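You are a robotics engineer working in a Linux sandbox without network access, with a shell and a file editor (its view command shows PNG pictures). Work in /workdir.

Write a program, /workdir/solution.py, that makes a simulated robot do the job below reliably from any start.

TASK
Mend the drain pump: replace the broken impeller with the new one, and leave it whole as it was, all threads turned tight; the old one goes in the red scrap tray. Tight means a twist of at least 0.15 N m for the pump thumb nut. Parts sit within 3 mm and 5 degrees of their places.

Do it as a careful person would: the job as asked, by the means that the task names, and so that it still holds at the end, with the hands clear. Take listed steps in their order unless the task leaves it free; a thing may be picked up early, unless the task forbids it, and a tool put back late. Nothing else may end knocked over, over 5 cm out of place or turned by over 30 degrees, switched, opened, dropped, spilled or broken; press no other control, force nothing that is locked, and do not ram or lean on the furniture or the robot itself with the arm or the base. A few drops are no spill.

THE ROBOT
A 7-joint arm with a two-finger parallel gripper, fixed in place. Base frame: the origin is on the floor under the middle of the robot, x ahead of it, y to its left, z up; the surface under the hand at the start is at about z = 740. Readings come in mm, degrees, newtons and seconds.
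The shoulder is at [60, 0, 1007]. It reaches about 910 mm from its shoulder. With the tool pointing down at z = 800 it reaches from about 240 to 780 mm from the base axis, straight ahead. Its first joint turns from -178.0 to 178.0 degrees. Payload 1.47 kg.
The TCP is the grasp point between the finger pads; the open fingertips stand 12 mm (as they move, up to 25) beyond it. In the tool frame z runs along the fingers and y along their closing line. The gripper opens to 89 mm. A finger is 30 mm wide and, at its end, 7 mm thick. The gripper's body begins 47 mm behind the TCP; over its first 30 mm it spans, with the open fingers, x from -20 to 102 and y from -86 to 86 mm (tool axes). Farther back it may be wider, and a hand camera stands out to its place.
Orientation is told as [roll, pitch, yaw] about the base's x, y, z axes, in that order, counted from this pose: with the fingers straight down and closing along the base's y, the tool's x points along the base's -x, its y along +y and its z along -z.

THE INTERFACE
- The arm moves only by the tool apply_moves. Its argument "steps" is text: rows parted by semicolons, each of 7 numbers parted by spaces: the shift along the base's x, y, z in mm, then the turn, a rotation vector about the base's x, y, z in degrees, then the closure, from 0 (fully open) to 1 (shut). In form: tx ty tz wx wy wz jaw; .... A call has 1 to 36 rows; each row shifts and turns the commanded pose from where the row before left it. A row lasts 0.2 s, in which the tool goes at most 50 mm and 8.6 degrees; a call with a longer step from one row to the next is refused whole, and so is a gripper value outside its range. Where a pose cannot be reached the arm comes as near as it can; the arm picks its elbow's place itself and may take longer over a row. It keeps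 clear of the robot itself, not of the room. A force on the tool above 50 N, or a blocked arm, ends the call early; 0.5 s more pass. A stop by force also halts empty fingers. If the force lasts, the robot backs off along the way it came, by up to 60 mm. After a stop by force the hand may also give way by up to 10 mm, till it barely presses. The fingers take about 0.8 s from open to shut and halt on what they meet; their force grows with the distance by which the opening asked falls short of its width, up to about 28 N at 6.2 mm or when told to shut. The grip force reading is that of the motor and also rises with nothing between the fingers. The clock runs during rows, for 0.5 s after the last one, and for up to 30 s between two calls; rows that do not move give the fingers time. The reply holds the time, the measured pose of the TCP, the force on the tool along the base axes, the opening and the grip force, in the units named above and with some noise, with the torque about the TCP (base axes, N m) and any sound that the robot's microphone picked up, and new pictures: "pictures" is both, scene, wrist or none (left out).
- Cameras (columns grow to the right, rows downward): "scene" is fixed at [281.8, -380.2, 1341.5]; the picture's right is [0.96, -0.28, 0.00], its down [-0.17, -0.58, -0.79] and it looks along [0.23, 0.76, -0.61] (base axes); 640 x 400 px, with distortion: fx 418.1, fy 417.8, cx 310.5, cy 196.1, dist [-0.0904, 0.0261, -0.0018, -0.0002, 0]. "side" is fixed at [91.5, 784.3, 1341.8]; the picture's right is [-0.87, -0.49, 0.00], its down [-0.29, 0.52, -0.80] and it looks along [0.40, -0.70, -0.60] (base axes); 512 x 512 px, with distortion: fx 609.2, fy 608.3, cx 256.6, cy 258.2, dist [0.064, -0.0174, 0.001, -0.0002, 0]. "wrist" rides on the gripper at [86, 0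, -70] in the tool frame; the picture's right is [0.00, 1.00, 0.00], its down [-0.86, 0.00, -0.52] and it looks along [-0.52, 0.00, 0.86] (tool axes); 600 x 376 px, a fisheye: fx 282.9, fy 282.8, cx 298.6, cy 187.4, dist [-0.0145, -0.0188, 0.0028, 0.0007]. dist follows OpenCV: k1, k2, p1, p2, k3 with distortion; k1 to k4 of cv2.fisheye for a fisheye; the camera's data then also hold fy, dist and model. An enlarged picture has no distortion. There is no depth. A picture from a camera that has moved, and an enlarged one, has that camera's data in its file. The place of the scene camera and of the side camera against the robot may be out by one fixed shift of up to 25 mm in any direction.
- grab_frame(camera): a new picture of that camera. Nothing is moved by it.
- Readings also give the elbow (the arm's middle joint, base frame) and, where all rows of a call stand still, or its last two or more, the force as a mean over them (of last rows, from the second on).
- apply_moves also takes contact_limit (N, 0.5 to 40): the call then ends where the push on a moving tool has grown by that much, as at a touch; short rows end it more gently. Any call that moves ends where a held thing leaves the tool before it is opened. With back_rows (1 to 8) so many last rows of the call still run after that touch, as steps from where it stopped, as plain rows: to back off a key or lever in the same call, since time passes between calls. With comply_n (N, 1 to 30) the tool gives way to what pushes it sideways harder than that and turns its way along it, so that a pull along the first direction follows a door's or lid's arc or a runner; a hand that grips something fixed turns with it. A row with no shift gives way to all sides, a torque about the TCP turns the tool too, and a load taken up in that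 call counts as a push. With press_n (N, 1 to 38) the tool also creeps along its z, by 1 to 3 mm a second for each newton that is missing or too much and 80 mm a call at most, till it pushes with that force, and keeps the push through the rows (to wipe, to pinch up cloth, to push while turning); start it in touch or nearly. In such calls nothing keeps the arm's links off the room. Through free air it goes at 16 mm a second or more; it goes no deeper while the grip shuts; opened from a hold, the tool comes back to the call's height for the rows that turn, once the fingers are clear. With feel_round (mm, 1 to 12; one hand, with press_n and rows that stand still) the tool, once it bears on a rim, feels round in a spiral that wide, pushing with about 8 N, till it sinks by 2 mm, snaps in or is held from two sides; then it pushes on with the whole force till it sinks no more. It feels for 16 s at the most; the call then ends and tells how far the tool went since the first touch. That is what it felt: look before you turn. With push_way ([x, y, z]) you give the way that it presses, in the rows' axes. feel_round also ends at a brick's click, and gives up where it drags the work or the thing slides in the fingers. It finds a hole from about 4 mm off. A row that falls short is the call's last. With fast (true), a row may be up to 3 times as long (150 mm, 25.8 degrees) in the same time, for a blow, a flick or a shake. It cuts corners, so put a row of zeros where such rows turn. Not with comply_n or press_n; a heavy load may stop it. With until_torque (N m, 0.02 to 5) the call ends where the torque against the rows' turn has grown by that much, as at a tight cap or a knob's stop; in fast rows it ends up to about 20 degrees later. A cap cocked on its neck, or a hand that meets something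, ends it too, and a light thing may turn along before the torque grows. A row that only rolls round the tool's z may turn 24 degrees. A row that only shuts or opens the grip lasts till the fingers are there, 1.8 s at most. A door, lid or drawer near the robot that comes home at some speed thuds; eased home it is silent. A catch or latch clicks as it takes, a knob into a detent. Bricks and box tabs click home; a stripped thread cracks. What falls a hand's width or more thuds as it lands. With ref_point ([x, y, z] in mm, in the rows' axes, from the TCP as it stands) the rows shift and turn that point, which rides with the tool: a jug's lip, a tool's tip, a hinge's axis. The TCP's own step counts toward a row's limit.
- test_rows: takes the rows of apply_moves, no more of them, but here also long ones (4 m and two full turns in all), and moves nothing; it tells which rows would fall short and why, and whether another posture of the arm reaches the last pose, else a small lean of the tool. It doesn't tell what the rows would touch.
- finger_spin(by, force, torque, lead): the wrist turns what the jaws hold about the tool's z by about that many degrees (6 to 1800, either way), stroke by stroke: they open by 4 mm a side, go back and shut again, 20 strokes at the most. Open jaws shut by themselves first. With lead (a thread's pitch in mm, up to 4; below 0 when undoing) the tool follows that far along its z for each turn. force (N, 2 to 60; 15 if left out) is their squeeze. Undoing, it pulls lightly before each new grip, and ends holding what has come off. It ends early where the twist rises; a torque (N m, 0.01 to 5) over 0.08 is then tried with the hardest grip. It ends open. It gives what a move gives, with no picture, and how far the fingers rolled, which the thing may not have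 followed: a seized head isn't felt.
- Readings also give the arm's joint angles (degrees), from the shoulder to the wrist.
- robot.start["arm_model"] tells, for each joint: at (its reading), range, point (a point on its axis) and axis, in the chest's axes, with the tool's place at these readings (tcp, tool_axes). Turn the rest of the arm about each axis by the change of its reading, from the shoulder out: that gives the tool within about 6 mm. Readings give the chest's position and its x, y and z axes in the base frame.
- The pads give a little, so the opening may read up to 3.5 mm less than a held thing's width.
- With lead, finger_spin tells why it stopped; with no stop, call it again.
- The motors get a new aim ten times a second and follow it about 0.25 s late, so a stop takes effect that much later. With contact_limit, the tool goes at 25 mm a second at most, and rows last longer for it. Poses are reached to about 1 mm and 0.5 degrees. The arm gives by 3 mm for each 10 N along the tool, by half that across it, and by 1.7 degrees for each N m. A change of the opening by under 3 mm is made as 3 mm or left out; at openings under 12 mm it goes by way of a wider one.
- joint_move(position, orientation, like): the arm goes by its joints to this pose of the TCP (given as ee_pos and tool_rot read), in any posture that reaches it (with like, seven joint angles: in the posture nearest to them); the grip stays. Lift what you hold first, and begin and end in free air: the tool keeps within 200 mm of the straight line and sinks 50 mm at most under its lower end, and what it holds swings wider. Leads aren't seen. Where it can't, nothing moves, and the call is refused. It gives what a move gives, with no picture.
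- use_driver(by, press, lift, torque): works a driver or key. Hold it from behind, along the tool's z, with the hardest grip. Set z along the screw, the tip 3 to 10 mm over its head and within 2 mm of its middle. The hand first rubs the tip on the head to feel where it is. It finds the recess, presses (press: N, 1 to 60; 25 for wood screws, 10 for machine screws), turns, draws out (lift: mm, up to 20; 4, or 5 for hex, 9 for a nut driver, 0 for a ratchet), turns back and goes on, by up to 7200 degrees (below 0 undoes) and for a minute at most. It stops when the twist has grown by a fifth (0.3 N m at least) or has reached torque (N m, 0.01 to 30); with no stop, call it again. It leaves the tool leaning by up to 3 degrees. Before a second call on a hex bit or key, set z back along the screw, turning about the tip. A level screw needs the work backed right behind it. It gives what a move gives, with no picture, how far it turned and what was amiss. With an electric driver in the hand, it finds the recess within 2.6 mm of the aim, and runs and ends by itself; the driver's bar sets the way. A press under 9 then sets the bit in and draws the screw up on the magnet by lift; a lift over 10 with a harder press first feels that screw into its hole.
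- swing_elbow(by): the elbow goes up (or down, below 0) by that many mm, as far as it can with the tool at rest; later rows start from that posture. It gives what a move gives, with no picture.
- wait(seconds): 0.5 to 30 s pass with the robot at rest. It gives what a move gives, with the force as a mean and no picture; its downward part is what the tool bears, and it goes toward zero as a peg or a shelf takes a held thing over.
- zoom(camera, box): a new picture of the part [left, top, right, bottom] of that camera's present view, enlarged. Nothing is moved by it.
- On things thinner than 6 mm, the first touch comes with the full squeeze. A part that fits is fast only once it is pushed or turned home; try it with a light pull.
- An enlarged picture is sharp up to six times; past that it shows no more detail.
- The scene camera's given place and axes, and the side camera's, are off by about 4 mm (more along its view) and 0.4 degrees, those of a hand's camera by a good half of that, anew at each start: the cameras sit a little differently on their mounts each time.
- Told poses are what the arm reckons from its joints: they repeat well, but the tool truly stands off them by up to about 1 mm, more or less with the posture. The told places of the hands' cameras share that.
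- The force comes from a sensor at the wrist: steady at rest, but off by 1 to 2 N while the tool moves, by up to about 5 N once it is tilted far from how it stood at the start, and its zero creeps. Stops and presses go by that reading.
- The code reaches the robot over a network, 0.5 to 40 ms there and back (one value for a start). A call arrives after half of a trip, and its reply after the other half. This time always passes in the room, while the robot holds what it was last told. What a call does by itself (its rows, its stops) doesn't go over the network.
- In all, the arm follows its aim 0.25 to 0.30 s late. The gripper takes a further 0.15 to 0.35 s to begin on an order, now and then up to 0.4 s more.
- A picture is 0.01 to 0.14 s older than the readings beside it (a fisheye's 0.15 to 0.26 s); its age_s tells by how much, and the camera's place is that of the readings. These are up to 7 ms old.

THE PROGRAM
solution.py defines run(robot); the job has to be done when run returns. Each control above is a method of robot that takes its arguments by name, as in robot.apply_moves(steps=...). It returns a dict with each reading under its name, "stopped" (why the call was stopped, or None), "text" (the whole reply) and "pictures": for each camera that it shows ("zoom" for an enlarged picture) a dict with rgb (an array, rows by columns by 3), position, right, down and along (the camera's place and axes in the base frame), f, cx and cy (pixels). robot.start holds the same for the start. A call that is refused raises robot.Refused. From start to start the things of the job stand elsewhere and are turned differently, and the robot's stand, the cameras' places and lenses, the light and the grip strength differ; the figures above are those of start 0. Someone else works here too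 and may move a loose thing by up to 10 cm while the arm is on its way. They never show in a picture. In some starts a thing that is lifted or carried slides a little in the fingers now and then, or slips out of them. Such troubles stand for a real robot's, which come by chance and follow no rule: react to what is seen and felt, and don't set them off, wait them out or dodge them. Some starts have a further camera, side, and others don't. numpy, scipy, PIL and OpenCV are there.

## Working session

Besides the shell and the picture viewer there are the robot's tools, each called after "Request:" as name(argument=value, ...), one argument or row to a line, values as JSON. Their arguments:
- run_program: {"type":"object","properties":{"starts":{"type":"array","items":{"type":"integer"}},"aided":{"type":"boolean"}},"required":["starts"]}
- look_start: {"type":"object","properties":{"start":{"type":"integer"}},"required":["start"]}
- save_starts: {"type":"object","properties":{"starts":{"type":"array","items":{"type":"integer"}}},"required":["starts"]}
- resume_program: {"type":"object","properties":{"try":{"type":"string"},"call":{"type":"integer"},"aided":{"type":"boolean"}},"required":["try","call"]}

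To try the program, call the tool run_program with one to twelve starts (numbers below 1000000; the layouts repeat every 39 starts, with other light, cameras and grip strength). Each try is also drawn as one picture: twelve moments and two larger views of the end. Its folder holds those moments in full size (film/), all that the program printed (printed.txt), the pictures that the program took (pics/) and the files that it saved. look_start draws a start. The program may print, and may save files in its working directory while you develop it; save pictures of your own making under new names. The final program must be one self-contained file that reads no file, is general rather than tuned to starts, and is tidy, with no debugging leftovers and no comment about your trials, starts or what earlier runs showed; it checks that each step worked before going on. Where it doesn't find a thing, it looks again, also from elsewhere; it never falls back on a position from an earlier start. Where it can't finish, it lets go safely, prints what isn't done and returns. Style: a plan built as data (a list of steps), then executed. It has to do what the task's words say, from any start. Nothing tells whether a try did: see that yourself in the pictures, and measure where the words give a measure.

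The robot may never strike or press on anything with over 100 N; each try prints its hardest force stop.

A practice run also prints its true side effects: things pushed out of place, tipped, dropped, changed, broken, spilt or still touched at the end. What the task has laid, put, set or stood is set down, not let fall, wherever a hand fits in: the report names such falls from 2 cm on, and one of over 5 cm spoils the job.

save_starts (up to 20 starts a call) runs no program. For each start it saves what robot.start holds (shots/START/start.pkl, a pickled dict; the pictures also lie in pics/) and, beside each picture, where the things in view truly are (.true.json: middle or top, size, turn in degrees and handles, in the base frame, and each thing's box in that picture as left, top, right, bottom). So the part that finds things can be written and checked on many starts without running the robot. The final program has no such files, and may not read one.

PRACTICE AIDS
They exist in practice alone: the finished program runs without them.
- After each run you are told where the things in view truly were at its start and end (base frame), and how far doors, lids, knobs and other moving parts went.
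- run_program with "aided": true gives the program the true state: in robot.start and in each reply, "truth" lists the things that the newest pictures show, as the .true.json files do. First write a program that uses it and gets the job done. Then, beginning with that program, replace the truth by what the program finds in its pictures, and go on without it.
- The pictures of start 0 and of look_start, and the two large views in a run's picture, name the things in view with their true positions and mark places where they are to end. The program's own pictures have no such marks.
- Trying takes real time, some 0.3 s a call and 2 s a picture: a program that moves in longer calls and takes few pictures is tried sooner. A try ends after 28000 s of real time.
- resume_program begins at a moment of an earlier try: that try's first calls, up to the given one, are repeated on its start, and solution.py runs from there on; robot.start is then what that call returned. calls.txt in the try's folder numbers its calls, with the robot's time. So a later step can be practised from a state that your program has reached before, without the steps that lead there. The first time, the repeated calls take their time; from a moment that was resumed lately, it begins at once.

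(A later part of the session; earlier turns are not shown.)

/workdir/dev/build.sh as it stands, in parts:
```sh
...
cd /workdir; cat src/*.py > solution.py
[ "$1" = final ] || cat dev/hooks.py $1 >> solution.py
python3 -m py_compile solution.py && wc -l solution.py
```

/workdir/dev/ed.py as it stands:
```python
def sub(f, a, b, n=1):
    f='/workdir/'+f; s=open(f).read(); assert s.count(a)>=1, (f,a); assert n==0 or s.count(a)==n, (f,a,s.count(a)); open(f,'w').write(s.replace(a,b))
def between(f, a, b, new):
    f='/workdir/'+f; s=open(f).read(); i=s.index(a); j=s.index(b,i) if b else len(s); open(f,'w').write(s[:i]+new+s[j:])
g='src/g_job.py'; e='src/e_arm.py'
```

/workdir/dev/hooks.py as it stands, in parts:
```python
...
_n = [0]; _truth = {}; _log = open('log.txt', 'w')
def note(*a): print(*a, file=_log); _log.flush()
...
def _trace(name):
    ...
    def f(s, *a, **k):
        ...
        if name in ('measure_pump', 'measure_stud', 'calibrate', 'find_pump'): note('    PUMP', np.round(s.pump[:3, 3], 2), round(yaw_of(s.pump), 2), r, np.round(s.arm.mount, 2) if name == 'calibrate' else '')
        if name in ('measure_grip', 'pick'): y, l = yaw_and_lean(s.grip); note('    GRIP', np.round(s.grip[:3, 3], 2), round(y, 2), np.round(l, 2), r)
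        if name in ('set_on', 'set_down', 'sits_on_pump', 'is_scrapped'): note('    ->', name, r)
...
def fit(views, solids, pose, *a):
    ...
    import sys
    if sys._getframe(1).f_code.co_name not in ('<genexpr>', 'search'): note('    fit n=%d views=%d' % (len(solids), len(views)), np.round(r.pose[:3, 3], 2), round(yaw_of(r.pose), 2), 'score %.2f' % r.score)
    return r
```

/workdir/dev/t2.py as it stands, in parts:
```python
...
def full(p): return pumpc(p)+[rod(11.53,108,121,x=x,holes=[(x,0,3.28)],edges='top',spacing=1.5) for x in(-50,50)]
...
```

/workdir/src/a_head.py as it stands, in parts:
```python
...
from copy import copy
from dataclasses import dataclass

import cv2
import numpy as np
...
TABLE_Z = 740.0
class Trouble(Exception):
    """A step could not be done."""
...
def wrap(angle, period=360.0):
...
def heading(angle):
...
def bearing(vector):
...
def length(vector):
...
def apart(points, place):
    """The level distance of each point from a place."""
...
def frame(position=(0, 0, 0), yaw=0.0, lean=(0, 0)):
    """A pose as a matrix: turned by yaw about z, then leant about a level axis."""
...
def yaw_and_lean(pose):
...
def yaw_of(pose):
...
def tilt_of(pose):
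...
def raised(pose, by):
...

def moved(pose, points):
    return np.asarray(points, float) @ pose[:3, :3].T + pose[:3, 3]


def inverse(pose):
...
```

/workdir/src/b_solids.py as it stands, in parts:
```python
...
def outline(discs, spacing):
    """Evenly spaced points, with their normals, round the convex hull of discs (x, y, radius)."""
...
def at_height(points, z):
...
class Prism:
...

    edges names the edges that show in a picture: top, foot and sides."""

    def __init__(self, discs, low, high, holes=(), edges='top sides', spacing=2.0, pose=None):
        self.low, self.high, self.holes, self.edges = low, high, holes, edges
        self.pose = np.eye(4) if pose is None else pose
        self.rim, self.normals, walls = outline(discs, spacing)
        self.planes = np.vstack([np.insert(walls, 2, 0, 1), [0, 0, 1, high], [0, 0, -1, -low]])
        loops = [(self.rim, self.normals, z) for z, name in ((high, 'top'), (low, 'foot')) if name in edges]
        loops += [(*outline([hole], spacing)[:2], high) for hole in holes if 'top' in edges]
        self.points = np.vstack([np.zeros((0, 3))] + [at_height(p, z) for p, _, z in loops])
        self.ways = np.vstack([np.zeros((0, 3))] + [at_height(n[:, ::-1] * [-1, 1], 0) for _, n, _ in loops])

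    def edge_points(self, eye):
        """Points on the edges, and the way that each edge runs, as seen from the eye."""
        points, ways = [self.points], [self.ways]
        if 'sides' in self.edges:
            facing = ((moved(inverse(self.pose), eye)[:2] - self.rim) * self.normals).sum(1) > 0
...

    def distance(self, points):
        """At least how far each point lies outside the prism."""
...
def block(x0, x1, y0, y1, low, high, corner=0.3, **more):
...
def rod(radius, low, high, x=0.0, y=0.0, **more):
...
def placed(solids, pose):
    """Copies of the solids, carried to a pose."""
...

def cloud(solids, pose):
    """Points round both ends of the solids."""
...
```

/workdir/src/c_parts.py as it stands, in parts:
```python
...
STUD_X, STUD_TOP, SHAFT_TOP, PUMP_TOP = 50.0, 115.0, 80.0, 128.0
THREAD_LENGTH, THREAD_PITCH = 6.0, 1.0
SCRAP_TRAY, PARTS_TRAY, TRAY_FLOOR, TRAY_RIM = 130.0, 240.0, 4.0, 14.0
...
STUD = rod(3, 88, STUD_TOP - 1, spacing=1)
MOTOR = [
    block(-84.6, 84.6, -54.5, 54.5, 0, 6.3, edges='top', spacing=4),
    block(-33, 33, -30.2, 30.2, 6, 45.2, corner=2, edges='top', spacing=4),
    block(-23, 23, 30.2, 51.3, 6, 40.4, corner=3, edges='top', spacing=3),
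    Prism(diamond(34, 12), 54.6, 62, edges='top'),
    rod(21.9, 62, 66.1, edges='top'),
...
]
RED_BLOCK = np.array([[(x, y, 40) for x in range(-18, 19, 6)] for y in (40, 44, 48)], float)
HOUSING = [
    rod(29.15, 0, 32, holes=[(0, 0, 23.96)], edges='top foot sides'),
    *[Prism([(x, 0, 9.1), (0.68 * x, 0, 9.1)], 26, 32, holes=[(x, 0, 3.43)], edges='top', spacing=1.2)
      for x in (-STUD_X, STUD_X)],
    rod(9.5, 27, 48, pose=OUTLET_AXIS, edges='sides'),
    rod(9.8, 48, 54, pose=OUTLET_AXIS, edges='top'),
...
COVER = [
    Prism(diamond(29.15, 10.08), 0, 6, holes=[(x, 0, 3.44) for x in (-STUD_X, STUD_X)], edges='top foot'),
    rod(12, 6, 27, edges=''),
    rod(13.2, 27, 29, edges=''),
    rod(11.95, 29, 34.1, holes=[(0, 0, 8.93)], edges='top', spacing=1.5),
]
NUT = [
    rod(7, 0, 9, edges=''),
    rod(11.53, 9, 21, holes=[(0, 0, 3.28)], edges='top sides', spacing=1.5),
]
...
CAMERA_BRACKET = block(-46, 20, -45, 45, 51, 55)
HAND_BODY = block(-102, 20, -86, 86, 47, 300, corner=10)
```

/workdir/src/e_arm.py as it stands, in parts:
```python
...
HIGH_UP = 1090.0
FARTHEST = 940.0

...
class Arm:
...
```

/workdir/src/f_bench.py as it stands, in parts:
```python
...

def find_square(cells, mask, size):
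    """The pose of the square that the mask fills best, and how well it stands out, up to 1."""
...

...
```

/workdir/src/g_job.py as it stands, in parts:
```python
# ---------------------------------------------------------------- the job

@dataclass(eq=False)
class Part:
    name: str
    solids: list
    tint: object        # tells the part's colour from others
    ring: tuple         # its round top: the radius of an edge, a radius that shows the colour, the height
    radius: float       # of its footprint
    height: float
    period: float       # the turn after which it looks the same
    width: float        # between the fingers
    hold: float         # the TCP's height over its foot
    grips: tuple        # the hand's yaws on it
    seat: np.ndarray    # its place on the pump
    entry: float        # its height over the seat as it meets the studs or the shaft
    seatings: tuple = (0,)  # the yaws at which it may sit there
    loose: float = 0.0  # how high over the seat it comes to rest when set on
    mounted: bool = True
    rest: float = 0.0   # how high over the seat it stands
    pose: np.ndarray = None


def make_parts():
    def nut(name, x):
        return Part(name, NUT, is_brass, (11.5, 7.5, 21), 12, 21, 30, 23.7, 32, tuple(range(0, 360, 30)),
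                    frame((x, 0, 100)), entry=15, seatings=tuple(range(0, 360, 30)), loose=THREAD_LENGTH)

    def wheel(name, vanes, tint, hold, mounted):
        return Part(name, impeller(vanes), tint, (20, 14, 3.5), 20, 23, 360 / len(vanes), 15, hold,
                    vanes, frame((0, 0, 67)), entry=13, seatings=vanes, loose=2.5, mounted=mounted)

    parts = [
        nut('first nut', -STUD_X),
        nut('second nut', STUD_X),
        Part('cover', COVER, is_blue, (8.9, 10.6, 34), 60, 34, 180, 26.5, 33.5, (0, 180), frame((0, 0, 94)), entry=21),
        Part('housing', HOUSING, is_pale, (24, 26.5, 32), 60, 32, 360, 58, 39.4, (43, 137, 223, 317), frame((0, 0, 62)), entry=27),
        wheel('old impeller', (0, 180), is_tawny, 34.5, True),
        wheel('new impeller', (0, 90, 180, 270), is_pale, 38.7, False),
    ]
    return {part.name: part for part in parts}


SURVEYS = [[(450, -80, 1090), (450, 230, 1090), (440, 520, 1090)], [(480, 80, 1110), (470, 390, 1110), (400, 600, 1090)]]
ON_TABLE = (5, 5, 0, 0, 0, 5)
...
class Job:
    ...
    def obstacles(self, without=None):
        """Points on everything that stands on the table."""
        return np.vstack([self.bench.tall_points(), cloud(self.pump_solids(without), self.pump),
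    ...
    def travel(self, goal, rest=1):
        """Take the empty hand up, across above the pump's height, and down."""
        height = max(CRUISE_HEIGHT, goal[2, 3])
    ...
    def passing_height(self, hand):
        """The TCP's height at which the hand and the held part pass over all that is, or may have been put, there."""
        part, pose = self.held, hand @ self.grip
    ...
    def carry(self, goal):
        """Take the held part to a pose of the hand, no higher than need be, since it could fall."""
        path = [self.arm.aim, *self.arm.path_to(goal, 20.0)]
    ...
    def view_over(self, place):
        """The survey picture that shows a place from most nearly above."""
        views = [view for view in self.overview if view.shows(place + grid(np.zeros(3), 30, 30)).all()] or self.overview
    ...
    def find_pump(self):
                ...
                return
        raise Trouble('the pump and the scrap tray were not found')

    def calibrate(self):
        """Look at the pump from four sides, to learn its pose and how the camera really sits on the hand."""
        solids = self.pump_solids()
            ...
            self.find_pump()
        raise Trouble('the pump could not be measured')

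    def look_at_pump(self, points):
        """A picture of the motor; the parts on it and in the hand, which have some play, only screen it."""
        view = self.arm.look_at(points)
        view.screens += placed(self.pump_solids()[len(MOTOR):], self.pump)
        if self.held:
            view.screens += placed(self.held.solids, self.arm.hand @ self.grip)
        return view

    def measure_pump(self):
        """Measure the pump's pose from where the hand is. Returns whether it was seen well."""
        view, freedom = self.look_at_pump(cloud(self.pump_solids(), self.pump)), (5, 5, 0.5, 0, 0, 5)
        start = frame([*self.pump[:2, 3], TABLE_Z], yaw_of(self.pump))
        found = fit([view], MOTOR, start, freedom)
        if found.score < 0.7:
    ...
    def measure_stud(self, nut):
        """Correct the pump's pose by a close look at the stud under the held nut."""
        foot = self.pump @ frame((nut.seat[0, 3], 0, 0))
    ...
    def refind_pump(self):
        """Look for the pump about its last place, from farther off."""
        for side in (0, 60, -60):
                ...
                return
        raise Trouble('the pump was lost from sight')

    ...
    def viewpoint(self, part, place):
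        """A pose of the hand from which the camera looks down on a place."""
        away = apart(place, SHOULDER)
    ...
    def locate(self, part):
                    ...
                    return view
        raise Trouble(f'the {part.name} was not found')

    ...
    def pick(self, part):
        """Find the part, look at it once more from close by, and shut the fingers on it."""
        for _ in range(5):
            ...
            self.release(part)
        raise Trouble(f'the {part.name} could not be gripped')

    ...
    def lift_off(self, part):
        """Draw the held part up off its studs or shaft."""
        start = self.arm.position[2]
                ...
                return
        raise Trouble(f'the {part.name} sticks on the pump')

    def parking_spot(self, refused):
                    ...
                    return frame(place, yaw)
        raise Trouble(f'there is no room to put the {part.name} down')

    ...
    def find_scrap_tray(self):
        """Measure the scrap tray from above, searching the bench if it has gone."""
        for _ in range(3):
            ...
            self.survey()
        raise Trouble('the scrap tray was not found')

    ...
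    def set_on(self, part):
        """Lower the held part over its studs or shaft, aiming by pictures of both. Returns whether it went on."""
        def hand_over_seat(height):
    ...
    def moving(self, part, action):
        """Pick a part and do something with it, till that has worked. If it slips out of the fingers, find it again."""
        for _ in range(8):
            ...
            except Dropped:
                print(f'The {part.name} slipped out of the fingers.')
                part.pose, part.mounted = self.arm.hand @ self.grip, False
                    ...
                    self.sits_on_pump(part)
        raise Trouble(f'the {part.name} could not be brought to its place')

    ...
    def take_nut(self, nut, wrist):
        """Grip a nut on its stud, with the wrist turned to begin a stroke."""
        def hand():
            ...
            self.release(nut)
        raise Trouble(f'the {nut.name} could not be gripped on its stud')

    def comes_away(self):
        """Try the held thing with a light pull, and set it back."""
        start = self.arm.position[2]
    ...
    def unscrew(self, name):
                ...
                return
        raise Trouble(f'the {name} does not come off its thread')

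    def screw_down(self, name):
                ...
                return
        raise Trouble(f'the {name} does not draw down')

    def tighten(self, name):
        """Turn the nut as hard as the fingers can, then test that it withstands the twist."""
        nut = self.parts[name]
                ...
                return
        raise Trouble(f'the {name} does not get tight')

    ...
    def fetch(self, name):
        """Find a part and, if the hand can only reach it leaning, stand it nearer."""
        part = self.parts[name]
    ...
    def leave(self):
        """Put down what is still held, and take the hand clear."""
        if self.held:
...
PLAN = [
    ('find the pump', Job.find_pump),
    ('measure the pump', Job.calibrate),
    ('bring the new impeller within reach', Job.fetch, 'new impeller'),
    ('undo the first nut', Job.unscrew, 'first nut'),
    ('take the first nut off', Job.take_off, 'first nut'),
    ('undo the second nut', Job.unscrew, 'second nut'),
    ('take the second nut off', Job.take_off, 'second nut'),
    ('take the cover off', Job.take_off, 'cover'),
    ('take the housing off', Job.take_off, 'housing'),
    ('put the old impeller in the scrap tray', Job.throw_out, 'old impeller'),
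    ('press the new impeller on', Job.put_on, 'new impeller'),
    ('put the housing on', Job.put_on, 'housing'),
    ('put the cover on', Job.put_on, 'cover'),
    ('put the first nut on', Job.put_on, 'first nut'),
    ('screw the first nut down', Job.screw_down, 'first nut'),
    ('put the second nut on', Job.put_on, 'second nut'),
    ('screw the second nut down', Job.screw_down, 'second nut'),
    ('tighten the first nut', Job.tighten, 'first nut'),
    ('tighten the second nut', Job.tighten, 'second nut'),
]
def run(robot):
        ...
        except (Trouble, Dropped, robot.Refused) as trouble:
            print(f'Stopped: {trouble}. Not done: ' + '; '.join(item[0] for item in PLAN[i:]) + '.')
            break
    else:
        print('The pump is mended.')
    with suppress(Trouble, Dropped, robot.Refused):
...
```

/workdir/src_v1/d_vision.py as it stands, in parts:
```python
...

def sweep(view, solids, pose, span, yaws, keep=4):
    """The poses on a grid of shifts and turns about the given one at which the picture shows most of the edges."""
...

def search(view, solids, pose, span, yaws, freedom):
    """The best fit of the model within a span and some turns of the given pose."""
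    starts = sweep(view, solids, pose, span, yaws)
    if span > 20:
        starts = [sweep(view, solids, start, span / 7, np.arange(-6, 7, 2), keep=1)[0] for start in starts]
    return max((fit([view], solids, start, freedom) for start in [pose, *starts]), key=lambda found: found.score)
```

View /workdir/view/a.jpg

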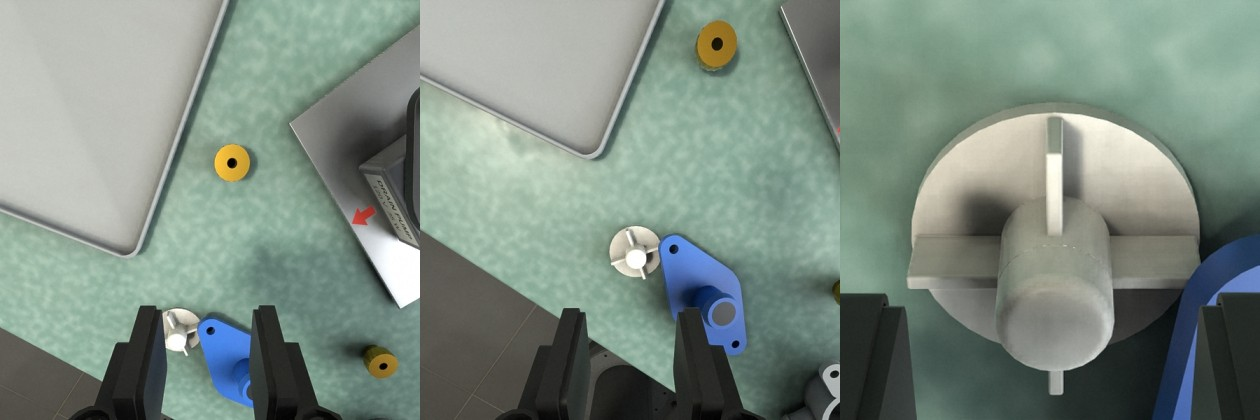

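```bash
cd /workdir && rm -rf src_v2 && cp -r src src_v2 && python3 - <<'E'
exec(open('/workdir/dev/ed.py').read())
b='src/b_solids.py'; c='src/c_parts.py'; d='src/d_vision.py'; f='src/f_bench.py'; a='src/a_head.py'
sub(a,'''def moved(pose, points):''','''def backed(pose, by):
    return pose @ frame((0, 0, by))


def moved(pose, points):''')
sub(a,'from dataclasses import dataclass\n','from dataclasses import dataclass\nfrom itertools import product\n')
between(b,"        self.low, self.high, self.holes, self.edges","    def edge_points",'''        self.low, self.high, self.holes, self.edges = low, high, holes, edges
        self.pose = np.eye(4) if pose is None else pose
        self.rim, self.normals, walls = outline(discs, spacing)
        self.planes = np.vstack([np.insert(walls, 2, 0, 1), [0, 0, 1, high], [0, 0, -1, -low]])
        self.loops = [(self.rim, self.normals), *[outline([hole], spacing)[:2] for hole in holes]]

''')
sub(b,'''        points, ways = [self.points], [self.ways]
''','''        points, ways = [np.zeros((0, 3))], [np.zeros((0, 3))]
        for name, z, count in (('top', self.high, None), ('foot', self.low, None if 'all' in self.edges else 1)):
            for loop, normals in self.loops[:count] * (name in self.edges):
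                points.append(at_height(loop, z))
                ways.append(at_height(normals[:, ::-1] * [-1, 1], 0))
''')
sub(b,"    edges names the edges that show in a picture: top, foot and sides.","    edges names the edges that show in a picture: top, foot, sides, and all for the holes' lower ends too.")
sub(b,'''def cloud(solids, pose):''','''def with_all_edges(solids):
    copies = placed(solids, np.eye(4))
    for solid in copies:
        solid.edges = 'top foot sides all'
    return copies


def cloud(solids, pose):''')
sub(c,"HAND_BODY = block(-102, 20, -86, 86, 47, 300, corner=10)","HAND_BODY = [block(-102, 20, -86, 86, 47, 150, corner=10), rod(55, 110, 320)]")
sub(c,"    rod(7, 0, 9, edges=''),","    rod(7, 0, 9, holes=[(0, 0, 3.28)], edges=''),")
between(d,"def sweep(view","def search(view",'''def sweep(view, solids, pose, span, turns, keep=4, step=None):
    """Of the pose's turns, shifted about on a grid, those at which the picture shows most of the edges."""
    step = step or max(1.0, span / 10)
    ticks = np.arange(-span, span + step / 2, step)
    shifts = at_height(np.stack(np.meshgrid(ticks, ticks), -1).reshape(-1, 2), 0) @ pose[:3, :3].T
    maps, scores = None, np.zeros((len(turns), len(shifts)))
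    for i, turned in enumerate(pose @ turns):
        points, normals, grain = view.edges_of(solids, turned)
        if len(points) < 8:
            continue
        if maps is None:
            size = 2 * int(0.7 * step / np.median(grain)) + 3
            maps = [contrast(*view.slopes, heading(22.5 * k)) for k in range(8)]
            maps = [cv2.blur(cv2.dilate(m, np.ones((size, size), np.uint8)), (size, size)) for m in maps]
        bins = np.round(np.degrees(np.arctan2(normals[:, 1], normals[:, 0])) / 22.5).astype(int) % 8
        pixels = view.project(moved(turned, points)[:, None] + shifts)
        scores[i] = sum(lookup(maps[k], pixels[bins == k]).sum(0) for k in set(bins)) / len(points)
    scores = scores.reshape(len(turns), len(ticks), len(ticks))
    peaks = np.where(scores == ndimage.maximum_filter(scores, 3), scores, 0).reshape(len(turns), -1)
    best = np.unravel_index(np.argsort(-peaks, axis=None)[:keep], peaks.shape)
    return [frame(shifts[k]) @ pose @ turns[i] for i, k in zip(*best)]


def spins(yaws):
    return np.array([frame(yaw=yaw) for yaw in yaws])


''')
sub(d,"sweep(view, solids, pose, span, yaws)\n","sweep(view, solids, pose, span, spins(yaws))\n")
sub(d,"span / 7, np.arange(-6, 7, 2), keep=1)","span / 7, spins(range(-6, 7, 2)), keep=1)")
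sub(f,'''def find_square(''','''def patches(views, part, middle, span, heights):
    """Likely places of a part's middle however it lies, best first: where the views agree on a patch of its colour."""
    step = max(span / 200, 2.0)
    layers = np.array([grid([*middle[:2], TABLE_Z + height], span, step) for height in heights])
    votes, count = np.zeros(layers.shape[:3]), np.full(layers.shape[:3], 0.7)
    for view, (i, cells) in product(views, enumerate(layers)):
        rgb, seen = view.colours_at(cells)
        ground = cv2.medianBlur(rgb.astype(np.uint8), 2 * int(2 * part.radius / step) + 1).astype(np.float32)
        votes[i] += seen & part.tint(rgb) & (~part.tint(ground) | (rgb.mean(-1) > 1.08 * ground.mean(-1)))
        count[i] += seen
    blur = part.radius / step / 2
    merit = ndimage.gaussian_filter(votes / count, (0, blur, blur))
    merit -= 0.5 * ndimage.gaussian_filter(merit, (0, 3 * blur, 3 * blur))
    peaks = (merit == ndimage.maximum_filter(merit, (2 * len(heights), int(4 * blur), int(4 * blur)))) & (merit > 0.05)
    return layers[peaks][np.argsort(-merit[peaks])]


def attitudes(part, step=18):
    """Turns about the part's middle, spread evenly over all the ways in which it may lie."""
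    return np.array([frame(yaw=azimuth) @ frame(yaw=yaw, lean=(0, tilt)) @ frame((0, 0, -part.height / 2))
                     for tilt in range(0, 181, step)
                     for azimuth in np.arange(0, 360, step / max(np.sin(np.radians(tilt)), 0.01))
                     for yaw in (range(0, int(part.period), step) if part.period > 30 else [0])])


def fit_any_way(views, part, middle):
    """The best fit of a part whose middle is near a point, lying any way up but not within the table."""
    solids, step = with_all_edges(part.solids), part.radius / 12 + 0.6
    around = grid(middle, part.radius, step)
    clearest = sorted(views, key=lambda view: -view.shows(around).sum())[:2]
    starts = [start for view in clearest for start in sweep(view, solids, frame(middle), 6 * step, attitudes(part), 10, step)]
    freedom, reaches = part.freedom(10, 15), np.geomspace(2.5 * step, 0.5, 8)
    fits = [fit(views, solids, start, freedom, reaches) for start in starts]
    fits = [fit(views, solids, found.pose, freedom, reaches) for found in sorted(fits, key=lambda found: -found.score)[:6]]
    return max(fits, key=lambda found: found.score * (cloud(solids, found.pose)[:, 2].min() > TABLE_Z - 3))


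def find_square(''')
# ---- job
between(g,"@dataclass(eq=False)","SURVEYS = ",'''@dataclass(eq=False)
class Part:
    name: str
    solids: list
    tint: object            # tells the part's colour from others
    ring: tuple             # its round top: the radius of an edge, a radius that shows the colour, the height
    radius: float           # of its footprint
    height: float
    period: float           # the turn after which it looks the same
    handles: tuple          # the widths across which it can be held, each with its height; the usual one first
    hold: float             # the TCP's height over its foot in the usual grip
    grips: tuple            # the hand's yaws in that grip
    seat: np.ndarray        # its place on the pump
    entry: float            # its height over the seat as it meets the studs or the shaft
    seatings: tuple = (0,)  # the yaws at which it may sit there
    loose: float = 0.0      # how high over the seat it comes to rest when set on
    mounted: bool = True
    rest: float = 0.0       # how high over the seat it stands now
    pose: np.ndarray = None
    fallen: bool = False    # it may lie any way up

    def freedom(self, shift, tilt=0):
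        """How far a fit may move the part, along and about its own axes."""
        return shift, shift, shift if tilt else 3, tilt, tilt, max(tilt, 5) * (self.period > 30)

    def middle(self, pose):
        return moved(pose, [0, 0, self.height / 2])


@dataclass
class Grip:
    pose: np.ndarray  # the part's, in the hand
    width: float

    def hand_at(self, pose):
        return pose @ inverse(self.pose)

    def solids(self, spare=GAPE):
        return [*fingers(self.width + spare), *HAND_BODY]

    def standing_lean(self):
        """The hand's lean about its own axes, within its limits, at which the part is most nearly upright."""
        return frame(lean=np.clip(-yaw_and_lean(self.pose)[1], (-10, LEANS[0]), (10, LEANS[-1])))


def make_parts():
    def nut(name, x):
        yaws = tuple(range(0, 360, 30))
        return Part(name, NUT, is_brass, (11.5, 7.5, 21), radius=12, height=21, period=30, handles=((23.7, 15),),
                    hold=32, grips=yaws, seat=frame((x, 0, 100)), entry=15, seatings=yaws, loose=THREAD_LENGTH)

    def wheel(name, vanes, tint, hold, mounted):
        return Part(name, impeller(vanes), tint, (20, 14, 3.5), radius=20, height=23, period=360 / len(vanes),
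                    handles=((15, 19), (40, 2)), hold=hold, grips=vanes, seat=frame((0, 0, 67)), entry=13,
                    seatings=vanes, loose=2.5, mounted=mounted)

    parts = [
        nut('first nut', -STUD_X),
        nut('second nut', STUD_X),
        Part('cover', COVER, is_blue, (8.9, 10.6, 34), radius=60, height=34, period=180, handles=((26.5, 28), (58.3, 3)),
             hold=33.5, grips=(0, 180), seat=frame((0, 0, 94)), entry=21),
        Part('housing', HOUSING, is_pale, (24, 26.5, 32), radius=60, height=32, period=360, handles=((58, 24), (58, 12)),
             hold=39.4, grips=(43, 137, 223, 317), seat=frame((0, 0, 62)), entry=27),
        wheel('old impeller', (0, 180), is_tawny, 34.5, mounted=True),
        wheel('new impeller', (0, 90, 180, 270), is_pale, 38.7, mounted=False),
    ]
    return {part.name: part for part in parts}


def usual_grips(part):
    return [Grip(inverse(frame((0, 0, part.hold), yaw)), part.handles[0][0]) for yaw in part.grips]


def leaning_grips(part):
    """Ways to hold a part that lies tilted, far off or hemmed in: each with a cost, low where it can be stood up well."""
    points, tilt = cloud(part.solids, part.pose), tilt_of(part.pose)
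    if 8 < tilt < 172:
        yaws = bearing(part.pose[:3, 2]) + np.array([0, 180])
    else:
        yaws = easy_yaw(part.pose[:3, 3]) + np.arange(-165, 180, 15)
    for (width, height), yaw, lean in product(part.handles, yaws, LEANS):
        hand = frame(moved(part.pose, [0, 0, height]), yaw) @ frame(lean=(0, lean))
        local, grip = moved(inverse(hand), points), Grip(inverse(hand) @ part.pose, width)
        standing = grip.standing_lean()
        beside = local[(np.abs(local[:, 1]) > width / 2 + 1.2) & (np.abs(local[:, 1]) < (width + GAPE) / 2 + 9)]
        for aside in np.arange(-12, 13, 1.5):
            depth = min(14, -1 - beside[np.abs(beside[:, 0] - aside) < 16, 2].max(initial=-100))
            for up, spare in ((hand[2, :3], 1.5), (standing[2, :3], -4)):
                depth = min(depth, (aside * up[0] - 15 * abs(up[0]) - (local @ up).min() - spare) / up[2])
            if depth > 1.5:
                cost = tilt_of(standing @ grip.pose) + 0.3 * (abs(lean) + tilt_of(standing)) - 4 * min(depth, 15 - abs(aside), 7)
                yield cost, Grip(frame((-aside, 0, depth - finger_reach(width))) @ grip.pose, width)


''')
sub(e,"FARTHEST = 940.0","FARTHEST = 960.0\nLEANS = range(-25, 56, 5)  # about the closing line; at the low end the camera comes near the table\nGAPE = 16.0                # by which the fingers open wider than a part")
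E
sed -n '/^SURVEYS/,$p' src/g_job.py > /tmp/job_tail.py; wc -l /tmp/job_tail.py
```

```text
616 /tmp/job_tail.py
```

```bash
cd /workdir && python3 - <<'E'
exec(open('/workdir/dev/ed.py').read())
s=open('src/g_job.py').read(); i=s.index('SURVEYS = ')
open('src/g_job.py','w').write(s[:i].replace('# ---------------------------------------------------------------- the job','# ---------------------------------------------------------------- the parts and how to hold them'))
sub(g,'''    def solids(self, spare=GAPE):
        return [*fingers(self.width + spare), *HAND_BODY]
''','''    def solids(self):
        return [*fingers(self.width + GAPE), *HAND_BODY]

    def way_out(self, part):
        """How far the opened hand has to back off to be clear of the part."""
        return cloud(part.solids, self.pose)[:, 2].max() + finger_reach(self.width) + 12
''')
sub('src/c_parts.py',"RED_BLOCK = ","PLATE_TOP = np.array([(x, y, 6.3) for x in range(-78, 79, 6) for y in range(-48, 49, 6)])\nRED_BLOCK = ")
E
mv src/g_job.py src/g_grips.py
cat > src/h_job.py <<'E'
# ---------------------------------------------------------------- the job

SURVEYS = [[(450, -80, 1090), (450, 230, 1090), (440, 520, 1090)], [(480, 80, 1110), (470, 390, 1110), (400, 600, 1090)]]
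BENCH_MIDDLE = (550, 250)
ON_TABLE = (5, 5, 0, 0, 0, 5)
ON_BENCH = (5, 5, 3, 0, 0, 5)
ON_PUMP = (0.5, 0.5, 4, 0, 0, 3)
IN_HAND = (1.5, 1, 3, 0.5, 3, 8)
MOUNT_FREEDOM = (3, 3, 3, 0.3, 0.3, 0.3)
GOOD_FIT, FAIR_FIT = 0.55, 0.45
CRUISE_HEIGHT = TABLE_Z + PUMP_TOP + 40
STROKE = 180.0
STROKE_LEAD = THREAD_PITCH * STROKE / 360
SNUG, TIGHT = 0.12, 0.18


class Job:
    def __init__(self, robot):
        self.arm, self.parts = Arm(robot), make_parts()
        self.bench = self.pump = self.held = self.grip = None
        self.surveys, self.overview = 0, []

    # ------------------------------------------------------------ what stands where

    def pump_solids(self, without=None):
        mounted = [part for part in self.parts.values() if part.mounted and part is not without]
        return MOTOR + [solid for part in mounted for solid in placed(part.solids, raised(part.seat, part.rest))]

    def loose_parts(self, without=None):
        return [part for part in self.parts.values()
                if not part.mounted and part.pose is not None and part not in (without, self.held)]

    def held_pose(self):
        return self.arm.hand @ self.grip.pose

    def obstacles(self, without=None):
        """Points on everything that stands on the table."""
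        return np.vstack([self.bench.tall_points(), moved(self.pump, PLATE_TOP), cloud(self.pump_solids(without), self.pump),
                          *[cloud(other.solids, other.pose) for other in self.loose_parts(without)]])

    def clearance(self, hand, grip, points):
        """How far the hand, opened for the grip, keeps from the points."""
        points = moved(inverse(hand), points[np.linalg.norm(points - hand[:3, 3], axis=1) < 340])
        return min(solid.distance(points).min(initial=100) for solid in grip.solids())

    # ------------------------------------------------------------ getting about

    def travel(self, goal):
        """Take the empty hand up, across above the pump's height, and down."""
        height = max(CRUISE_HEIGHT, goal[2, 3])
        if apart(self.arm.position, goal[:3, 3]) > 10 or length(turn_from(self.arm.hand, goal)) > 10:
            self.arm.rise_to(CRUISE_HEIGHT)
            self.arm.right_posture()
            if height > goal[2, 3] + 2:
                self.arm.go(raised(goal, height - goal[2, 3]), rest=0)
        self.arm.go(goal, rest=2)

    def passing_height(self, hand, points):
        """The TCP's height at which the hand and the held part pass over all that is, or may have been put, there."""
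        part, pose = self.held, hand @ self.grip.pose
        tops = [TABLE_Z + TRAY_RIM, *points[apart(points, part.middle(pose)) < part.radius + 20, 2],
                *[TABLE_Z + other.height for other in self.loose_parts()
                  if apart(other.pose[:3, 3], pose[:3, 3]) < other.radius + part.radius + 120]]
        hand = raised(hand, min(max(tops), TABLE_Z + PUMP_TOP) + 10 - cloud(part.solids, pose)[:, 2].min())
        while hand[2, 3] < CRUISE_HEIGHT and self.clearance(hand, self.grip, points) < 12:
            hand = raised(hand, 8)
        return hand[2, 3]

    def carry(self, goal):
        """Take the held part to a pose of the hand, no higher than need be, since it could fall."""
        points = self.obstacles()
        if self.passing_height(self.arm.aim, points) > self.arm.aim[2, 3] + 15:
            self.arm.feel_to(raised(self.arm.aim, 15), 10.0, 5.0)
        path = [self.arm.aim, *self.arm.path_to(goal, 20.0)]
        heights = ndimage.maximum_filter1d([self.passing_height(hand, points) for hand in path], 3)
        self.arm.go_through([*[raised(hand, height - hand[2, 3]) for hand, height in zip(path, heights)], goal])

    def viewpoint(self, place, aside=0):
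        """A pose of the hand from which the camera looks down on a place."""
        way, points = outward(place), self.obstacles()
        for back, height in ((30, 180), (80, 200), (130, 230)):
            back = max(back, apart(place, SHOULDER) - 740)
            position = np.append(place[:2], TABLE_Z + height) - back * heading(way) + aside * heading(way + 90)
            hand = reachable(frame(position, easy_yaw(position), lean_out(position, 12 + back / 8)))
            if self.clearance(hand, Grip(np.eye(4), 60), points) > 20:
                break
        return hand

    # ------------------------------------------------------------ finding the pump

    def survey(self):
        """Take pictures of the whole bench from above; each time from other places."""
        places = SURVEYS[self.surveys % len(SURVEYS)]
        self.arm.rise_to(places[0][2])
        self.arm.right_posture()
        self.overview = []
        for i, place in enumerate(places):
            for lean in (15, 38)[::-1 if i % 2 else 1]:
                self.arm.go(frame(place, -180, (0, -lean)), rest=2)
                self.overview.append(self.arm.look())
        self.surveys += 1

    def view_over(self, place):
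        """The survey picture that shows a place from most nearly above."""
        views = [view for view in self.overview if view.shows(grid(place, 30, 30)).all()] or self.overview
        return min(views, key=lambda view: apart(view.camera()[:3, 3], place))

    def find_pump(self):
        cover = self.parts['cover']
        for _ in range(3):
            self.survey()
            self.bench = Bench(self.overview)
            places = spot(self.overview, cover, [*BENCH_MIDDLE, TABLE_Z + cover.seat[2, 3]], 600)[:2]
            fits = [search(self.view_over(place), self.pump_solids(), frame([*place[:2], TABLE_Z]), 8,
                           np.arange(0, 360, 5), ON_BENCH) for place in places]
            best = max(fits, key=lambda found: found.score, default=None)
            if best and best.score > GOOD_FIT and self.bench.scrap_merit > 0.6:
                self.pump = frame([*best.pose[:2, 3], TABLE_Z], yaw_of(best.pose))
                self.bench.mark_tall(self.pump)
                return
        raise Trouble('the pump and the scrap tray were not found')

    def calibrate(self):
        """Look at the pump from four sides, to learn its pose and how the camera really sits on the hand."""
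        solids = self.pump_solids()
        for _ in range(3):
            place, views = self.pump[:3, 3] + [0, 0, 190], []
            for wrist in (-120, -40, 40, 120):
                self.travel(frame(place, easy_yaw(place) + wrist))
                views.append(self.arm.look_at(cloud(solids, self.pump)))
            start = max((self.pump @ frame(yaw=flip) for flip in (0, 180)),
                        key=lambda pose: sum(is_red(view.colours_at(moved(pose, RED_BLOCK))[0]).sum() for view in views))
            start = search(views[1], solids, start, 10, np.arange(-6, 7, 3), ON_TABLE).pose
            found = fit(views, solids, start, ON_TABLE, (5, 4, 3, 2, 1.5, 1, 0.7, 0.5, 0.4, 0.4), MOUNT_FREEDOM)
            if found.score > 0.65:
                self.pump, self.arm.mount = found.pose, self.arm.mount + found.mount_change
                return
            self.find_pump()
        raise Trouble('the pump could not be measured')

    def look_at_pump(self, points):
        """A picture of the motor; the parts on it and in the hand, which have some play, only screen it."""
        view = self.arm.look_at(points)
        view.screens += placed(self.pump_solids()[len(MOTOR):], self.pump)
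        if self.held:
            view.screens += placed(self.held.solids, self.held_pose())
        return view

    def measure_pump(self):
        """Measure the pump's pose from where the hand is. Returns whether it was seen well."""
        view, freedom = self.look_at_pump(cloud(self.pump_solids(), self.pump)), (5, 5, 0.5, 0, 0, 5)
        start = frame([*self.pump[:2, 3], TABLE_Z], yaw_of(self.pump))
        found = fit([view], MOTOR, start, freedom)
        if found.score < 0.7:
            found = search(view, MOTOR, start, 12, np.arange(-8, 9, 2), freedom)
        if found.score > GOOD_FIT:
            self.pump = found.pose
        return found.score > GOOD_FIT

    def measure_stud(self, nut):
        """Correct the pump's pose by a close look at the stud under the held nut."""
        foot = self.pump @ frame((nut.seat[0, 3], 0, 0))
        view = self.look_at_pump(cloud([rod(12, 95, 125)], foot))
        found = fit([view], [STUD], foot, (1, 1, 0, 0, 0, 0), (1, 0.6, 0.4, 0.4))
        if found.score > GOOD_FIT:
            self.pump = found.pose @ inverse(foot) @ self.pump

    def refind_pump(self):
        """Look for the pump about its last place, from farther off."""
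        for side in (0, 60, -60):
            place = self.pump[:3, 3] + [0, 0, 250]
            self.travel(frame(place, easy_yaw(place) + side))
            found = search(self.arm.look(), self.pump_solids(), self.pump, 110, np.arange(-40, 41, 8), ON_TABLE)
            if found.score > GOOD_FIT:
                self.pump = found.pose
                return
        raise Trouble('the pump was lost from sight')

    # ------------------------------------------------------------ finding the parts

    def recognise(self, view, part, place):
        """Fit a part that stands upright near the place, turned any way."""
        yaws = np.arange(-part.period / 2, part.period / 2, 6) if part.period > 30 else [0]
        start = frame(place, 0 if part.pose is None else yaw_of(part.pose))
        return search(view, part.solids, start, 6, yaws, part.freedom(5))

    def unclaimed(self, places, part):
        """The places, apart from those where another part is known to be."""
        poses = [(other, other.pose) for other in self.loose_parts(part)]
        poses += [(other, self.pump @ other.seat) for other in self.parts.values() if other.mounted]
        taken = [other.middle(pose) for other, pose in poses if other.tint is part.tint]
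        return [place for place in places
                if apart(place, SHOULDER) < FARTHEST and all(length(place - other) > 25 for other in taken)]

    def upright_places(self, views, part, middle, span):
        places = self.unclaimed(spot(views, part, [*middle[:2], TABLE_Z + 2], span), part)
        return [place for place in places if self.bench.may_hold(place)]

    def look_near(self, part, place):
        """Look for a loose part about a place, from up to three sides. Returns the pictures that show it, if any."""
        views, around = [], [np.append(place[:2], TABLE_Z) + 140 * heading(angle) for angle in range(0, 360, 30)]
        for aside in (0, -90, 90):
            self.travel(self.viewpoint(place, aside))
            views.append(self.arm.look_at(np.array(around)))
            views[-1].screens += placed(self.pump_solids(), self.pump)
            for candidate in [] if part.fallen else self.upright_places(views[-1:], part, place, 140)[:2]:
                found = self.recognise(views[-1], part, candidate)
                if found.score > GOOD_FIT:
                    part.pose = found.pose
                    return views[-1:]
        heights = range(10, 130 if apart(place, self.pump[:3, 3]) < 200 else 30, 12)
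        for candidate in self.unclaimed(patches(views, part, place, 160, heights), part)[:3]:
            found = fit_any_way(views, part, candidate)
            if found.score > FAIR_FIT:
                part.pose, part.fallen = found.pose, tilt_of(found.pose) > 4
                if not part.fallen:
                    part.pose = frame(found.pose[:3, 3], yaw_of(found.pose))
                return views
        return None

    def places_to_look(self, part):
        """Where the part was last seen, then where the survey pictures show something like it."""
        if part.pose is not None:
            yield part.pose[:3, 3]
        for attempt in range(3):
            if attempt or part.pose is not None:
                self.survey()
            places = self.upright_places(self.overview, part, BENCH_MIDDLE, 600)[:5]
            scores = [self.recognise(self.view_over(place), part, place).score for place in places]
            yield from [places[i] for i in np.argsort(scores)[::-1] if scores[i] > FAIR_FIT][:2]
            places = self.unclaimed(patches(self.overview, part, BENCH_MIDDLE, 600, [12]), part)
            yield from [place for place in places if self.bench.may_hold(place)][:3]

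    def locate(self, part):
        """Find a loose part. Returns the pictures that show it."""
        for place in self.places_to_look(part):
            with suppress(Trouble):
                views = self.look_near(part, place)
                if views:
                    return views
        raise Trouble(f'the {part.name} was not found')

    def measure_part(self, part, views):
        """Measure a part once more, from close by. Returns whether it is still there."""
        if part.mounted:
            if not self.measure_pump():
                self.refind_pump()
                return False
            part.pose = self.pump @ raised(part.seat, part.rest)
            return True
        view = self.arm.look_at(cloud([rod(part.radius + 5, -10, part.height + 5)], part.pose))
        view.screens += placed(self.pump_solids(), self.pump)
        solids = with_all_edges(part.solids) if part.fallen else part.solids
        freedom = part.freedom(5, 3 * part.fallen)
        found = search(view, solids, part.pose, 5, [0], freedom)
        if found.score < (FAIR_FIT if part.fallen else GOOD_FIT):
            return False
        both = fit([view, *views], solids, found.pose, freedom)
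        part.pose = both.pose if part.fallen or both.score > 0.9 * found.score else found.pose
        return True

    def measure_grip(self):
        """Measure how the held part sits in the fingers, for it may have slid. Returns whether it was seen well."""
        part, pose = self.held, self.held_pose()
        view = self.arm.look_at(np.vstack([cloud(part.solids, raised(pose, by)) for by in (0, -10)]))
        freedom = IN_HAND if part.period > 30 else (*IN_HAND[:5], 0)
        foot = frame(self.grip.pose[:3, 3])
        attitude = inverse(foot) @ self.grip.pose
        yaws = np.arange(-12, 13, 2) if freedom[5] else [0]
        found = max((search(view, placed(part.solids, attitude), raised(self.arm.hand @ foot, -slide), 4, yaws, freedom)
                     for slide in (0, 6)), key=lambda found: found.score)
        if found.score > GOOD_FIT:
            self.grip.pose = inverse(self.arm.hand) @ found.pose @ attitude
        return found.score > GOOD_FIT

    def sits_on_pump(self, part):
        """Look whether the part is on its studs or shaft, from other sides too if need be, and note how high."""
        for side in (None, -50, 50):
            seat = self.pump @ part.seat
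            if side or apart(self.arm.position, seat[:3, 3]) > 30:
                self.travel(frame(seat[:3, 3] + [0, 0, part.hold + 45], easy_yaw(seat[:3, 3]) + (side or 0)))
            view = self.arm.look_at(np.vstack([cloud(part.solids, raised(seat, by)) for by in (-5, 15)]))
            view.screens += placed(self.pump_solids(part), self.pump)
            yaws = np.arange(0, part.period, 6) if 'impeller' in part.name else [0]
            found = max((search(view, part.solids, raised(seat, by), 2, yaws, ON_PUMP) for by in (0, 6)),
                        key=lambda found: found.score)
            height = found.pose[2, 3] - seat[2, 3]
            if found.score > GOOD_FIT and apart(found.pose[:3, 3], seat[:3, 3]) < 4 and height < part.entry - 3:
                part.mounted, part.fallen = True, False
                part.rest = part.loose if height < part.loose + 3 else height
                if 'impeller' in part.name:
                    part.seat = part.seat @ frame(yaw=yaw_of(found.pose) - yaw_of(seat))
                return True
        part.mounted, part.fallen = False, True
        return False

    def find_scrap_tray(self):
        """Measure the scrap tray from above, searching the bench if it has gone."""
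        for _ in range(3):
            place = self.bench.scrap_tray[:3, 3]
            self.travel(self.viewpoint(place))
            cells = grid(place + [0, 0, 8], 190, 2.0)
            rgb, seen = self.arm.look().colours_at(cells)
            tray, merit = find_square(cells, is_red(rgb) & seen, SCRAP_TRAY)
            if merit > 0.6:
                self.bench.scrap_tray = raised(tray, -8)
                return
            self.survey()
            self.bench.scrap_tray = Bench(self.overview).scrap_tray
        raise Trouble('the scrap tray was not found')

    def is_scrapped(self, part):
        self.locate(part)
        self.find_scrap_tray()
        return within(self.bench.scrap_tray, SCRAP_TRAY - 30, part.middle(part.pose))

    # ------------------------------------------------------------ taking and leaving

    def home(self, part, grip):
        """The hand's pose, the easiest for the wrist, in which the part is home on the pump."""
        hands = [grip.hand_at(self.pump @ part.seat @ frame(yaw=yaw)) for yaw in part.seatings]
        return min(hands, key=lambda hand: abs(wrist_turn(hand) - 10))

    def choose_grip(self, part, failed=()):
        """The usual grip where the hand has room and reach for it, else the best leaning one."""
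        points = self.obstacles(part)

        def strain(grip):
            hand = grip.hand_at(part.pose)
            tries = sum(apart(hand[:3, 3], other[:3, 3]) < 15 and abs(wrap(yaw_of(hand) - yaw_of(other), 180)) < 25
                        for other in failed)
            return abs(wrist_turn(hand)) + 1000 * (abs(wrist_turn(hand)) > 150) + 150 * tries

        def usual_cost(grip):
            cramped = max(0, 15 - self.clearance(grip.hand_at(part.pose), grip, points))
            return strain(grip) + 30 * cramped + 3 * max(0, abs(wrist_turn(self.home(part, grip))) - 120)

        def fits(grip, margin):
            hand = grip.hand_at(part.pose)
            return abs(wrist_turn(hand)) < 160 and spare_reach(hand) > margin and self.clearance(hand, grip, points) > margin

        usual = sorted(usual_grips(part), key=usual_cost)
        if part.mounted:
            return usual[0]
        for grip in usual if tilt_of(part.pose) < 18 and len(failed) < 4 else []:
            if fits(grip, 1.5):
                return grip
        for _, grip in sorted(leaning_grips(part), key=lambda item: item[0] + strain(item[1]) / 10):
            if fits(grip, 2.5) and self.clearance(grip.hand_at(part.pose), grip, cloud(part.solids, part.pose)) > 0.5:
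                return grip
        raise Trouble(f'the hand cannot get at the {part.name}')

    def pick(self, part):
        """Find the part, look at it once more from close by, and shut the fingers on it."""
        failed = []
        for _ in range(8):
            part.fallen |= len(failed) > 1 and not part.mounted
            if part.mounted:
                part.pose, views = self.pump @ raised(part.seat, part.rest), []
            else:
                views = self.locate(part)
            self.grip = self.choose_grip(part, failed)
            way_out = self.grip.way_out(part)
            failed.append(self.grip.hand_at(part.pose))
            self.arm.open_to(self.grip.width + GAPE)
            with suppress(Trouble):
                self.travel(backed(failed[-1], way_out))
                if not self.measure_part(part, views):
                    continue
                hand = self.grip.hand_at(part.pose)
                self.arm.go(backed(hand, way_out - 6), 10.0)
                if self.arm.feel_to(hand, 5.0, 3.0) < 2.5 and self.arm.grip(self.grip.width):
                    self.held, self.arm.width_held = part, self.arm.opening
                    self.grip.pose = inverse(self.arm.hand) @ part.pose
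                    self.grip.pose[1, 3] = 0
                    return
                self.release(part)
        raise Trouble(f'the {part.name} could not be gripped')

    def release(self, part):
        """Open the fingers and draw them back off the part."""
        self.arm.open_to(self.grip.width + GAPE)
        self.held = None
        self.arm.feel_to(backed(self.arm.aim, self.grip.way_out(part)), 8.0, 5.0)

    def lift_off(self, part):
        """Draw the held part up off its studs or shaft."""
        start = self.arm.position[2]
        if 'impeller' in part.name:
            if not self.arm.bear(1, 42, lambda: self.arm.position[2] > start + 4 and self.arm.force[2] > -4):
                raise Trouble(f'the {part.name} does not come off')
        clear = self.grip.hand_at(raised(self.pump @ part.seat, part.entry + 4))
        for _ in range(3):
            if self.arm.position[2] > clear[2, 3] - 2 or self.arm.feel_to(clear, 10.0, 3.0) < 2:
                part.mounted = False
                return
        raise Trouble(f'the {part.name} sticks on the pump')

    def resting_hand(self, place, yaw):
        """The pose, at this yaw, in which the hand sets the held part on a place, as upright as it can."""
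        hand = frame(yaw=yaw) @ self.grip.standing_lean()
        pose = hand @ self.grip.pose
        lowest = min(cloud(self.held.solids, pose)[:, 2].min(), cloud(fingers(self.grip.width), hand)[:, 2].min())
        return frame(place - np.append(self.held.middle(pose)[:2], lowest)) @ hand

    def free_yaw(self, place, points):
        """A yaw at which the hand has room and reach to set the held part on a place, or None."""
        first = easy_yaw(place) if tilt_of(self.grip.pose) > 10 else yaw_of(self.home(self.held, self.grip))
        for yaw in first + np.array([0, 30, -30, 60, -60, 90, -90, 120, -120]):
            hand = self.resting_hand(place, yaw)
            if abs(wrist_turn(hand)) < 125 and spare_reach(hand) > 0 and self.clearance(hand, self.grip, points) > 14:
                return yaw
        return None

    def parking_spot(self, refused):
        """A place and a yaw for the held part on the bare table, close by and clear of the table's edge."""
        part, bench, points = self.held, self.bench, self.obstacles()
        cells, room, inland = (field[::3, ::3] for field in (bench.cells, bench.room - part.radius, bench.inland))
        for other in self.loose_parts():
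            room = np.minimum(room, apart(cells, other.pose[:3, 3]) - part.radius - other.radius - 5)
        for place in refused:
            room = np.minimum(room, apart(cells, place) - part.radius - 60)
        away = apart(cells, SHOULDER)
        cost = apart(cells, self.arm.position) + 8 * (25 - room).clip(0) + 2 * (100 - inland).clip(0)
        usable = (room > 4) & (away > 330) & (away < 705) & (apart(cells, self.pump[:3, 3]) > 125 + part.radius / 2)
        for place in cells[usable][np.argsort(cost[usable])][::2]:
            yaw = self.free_yaw(place, points)
            if yaw is not None:
                return place, yaw
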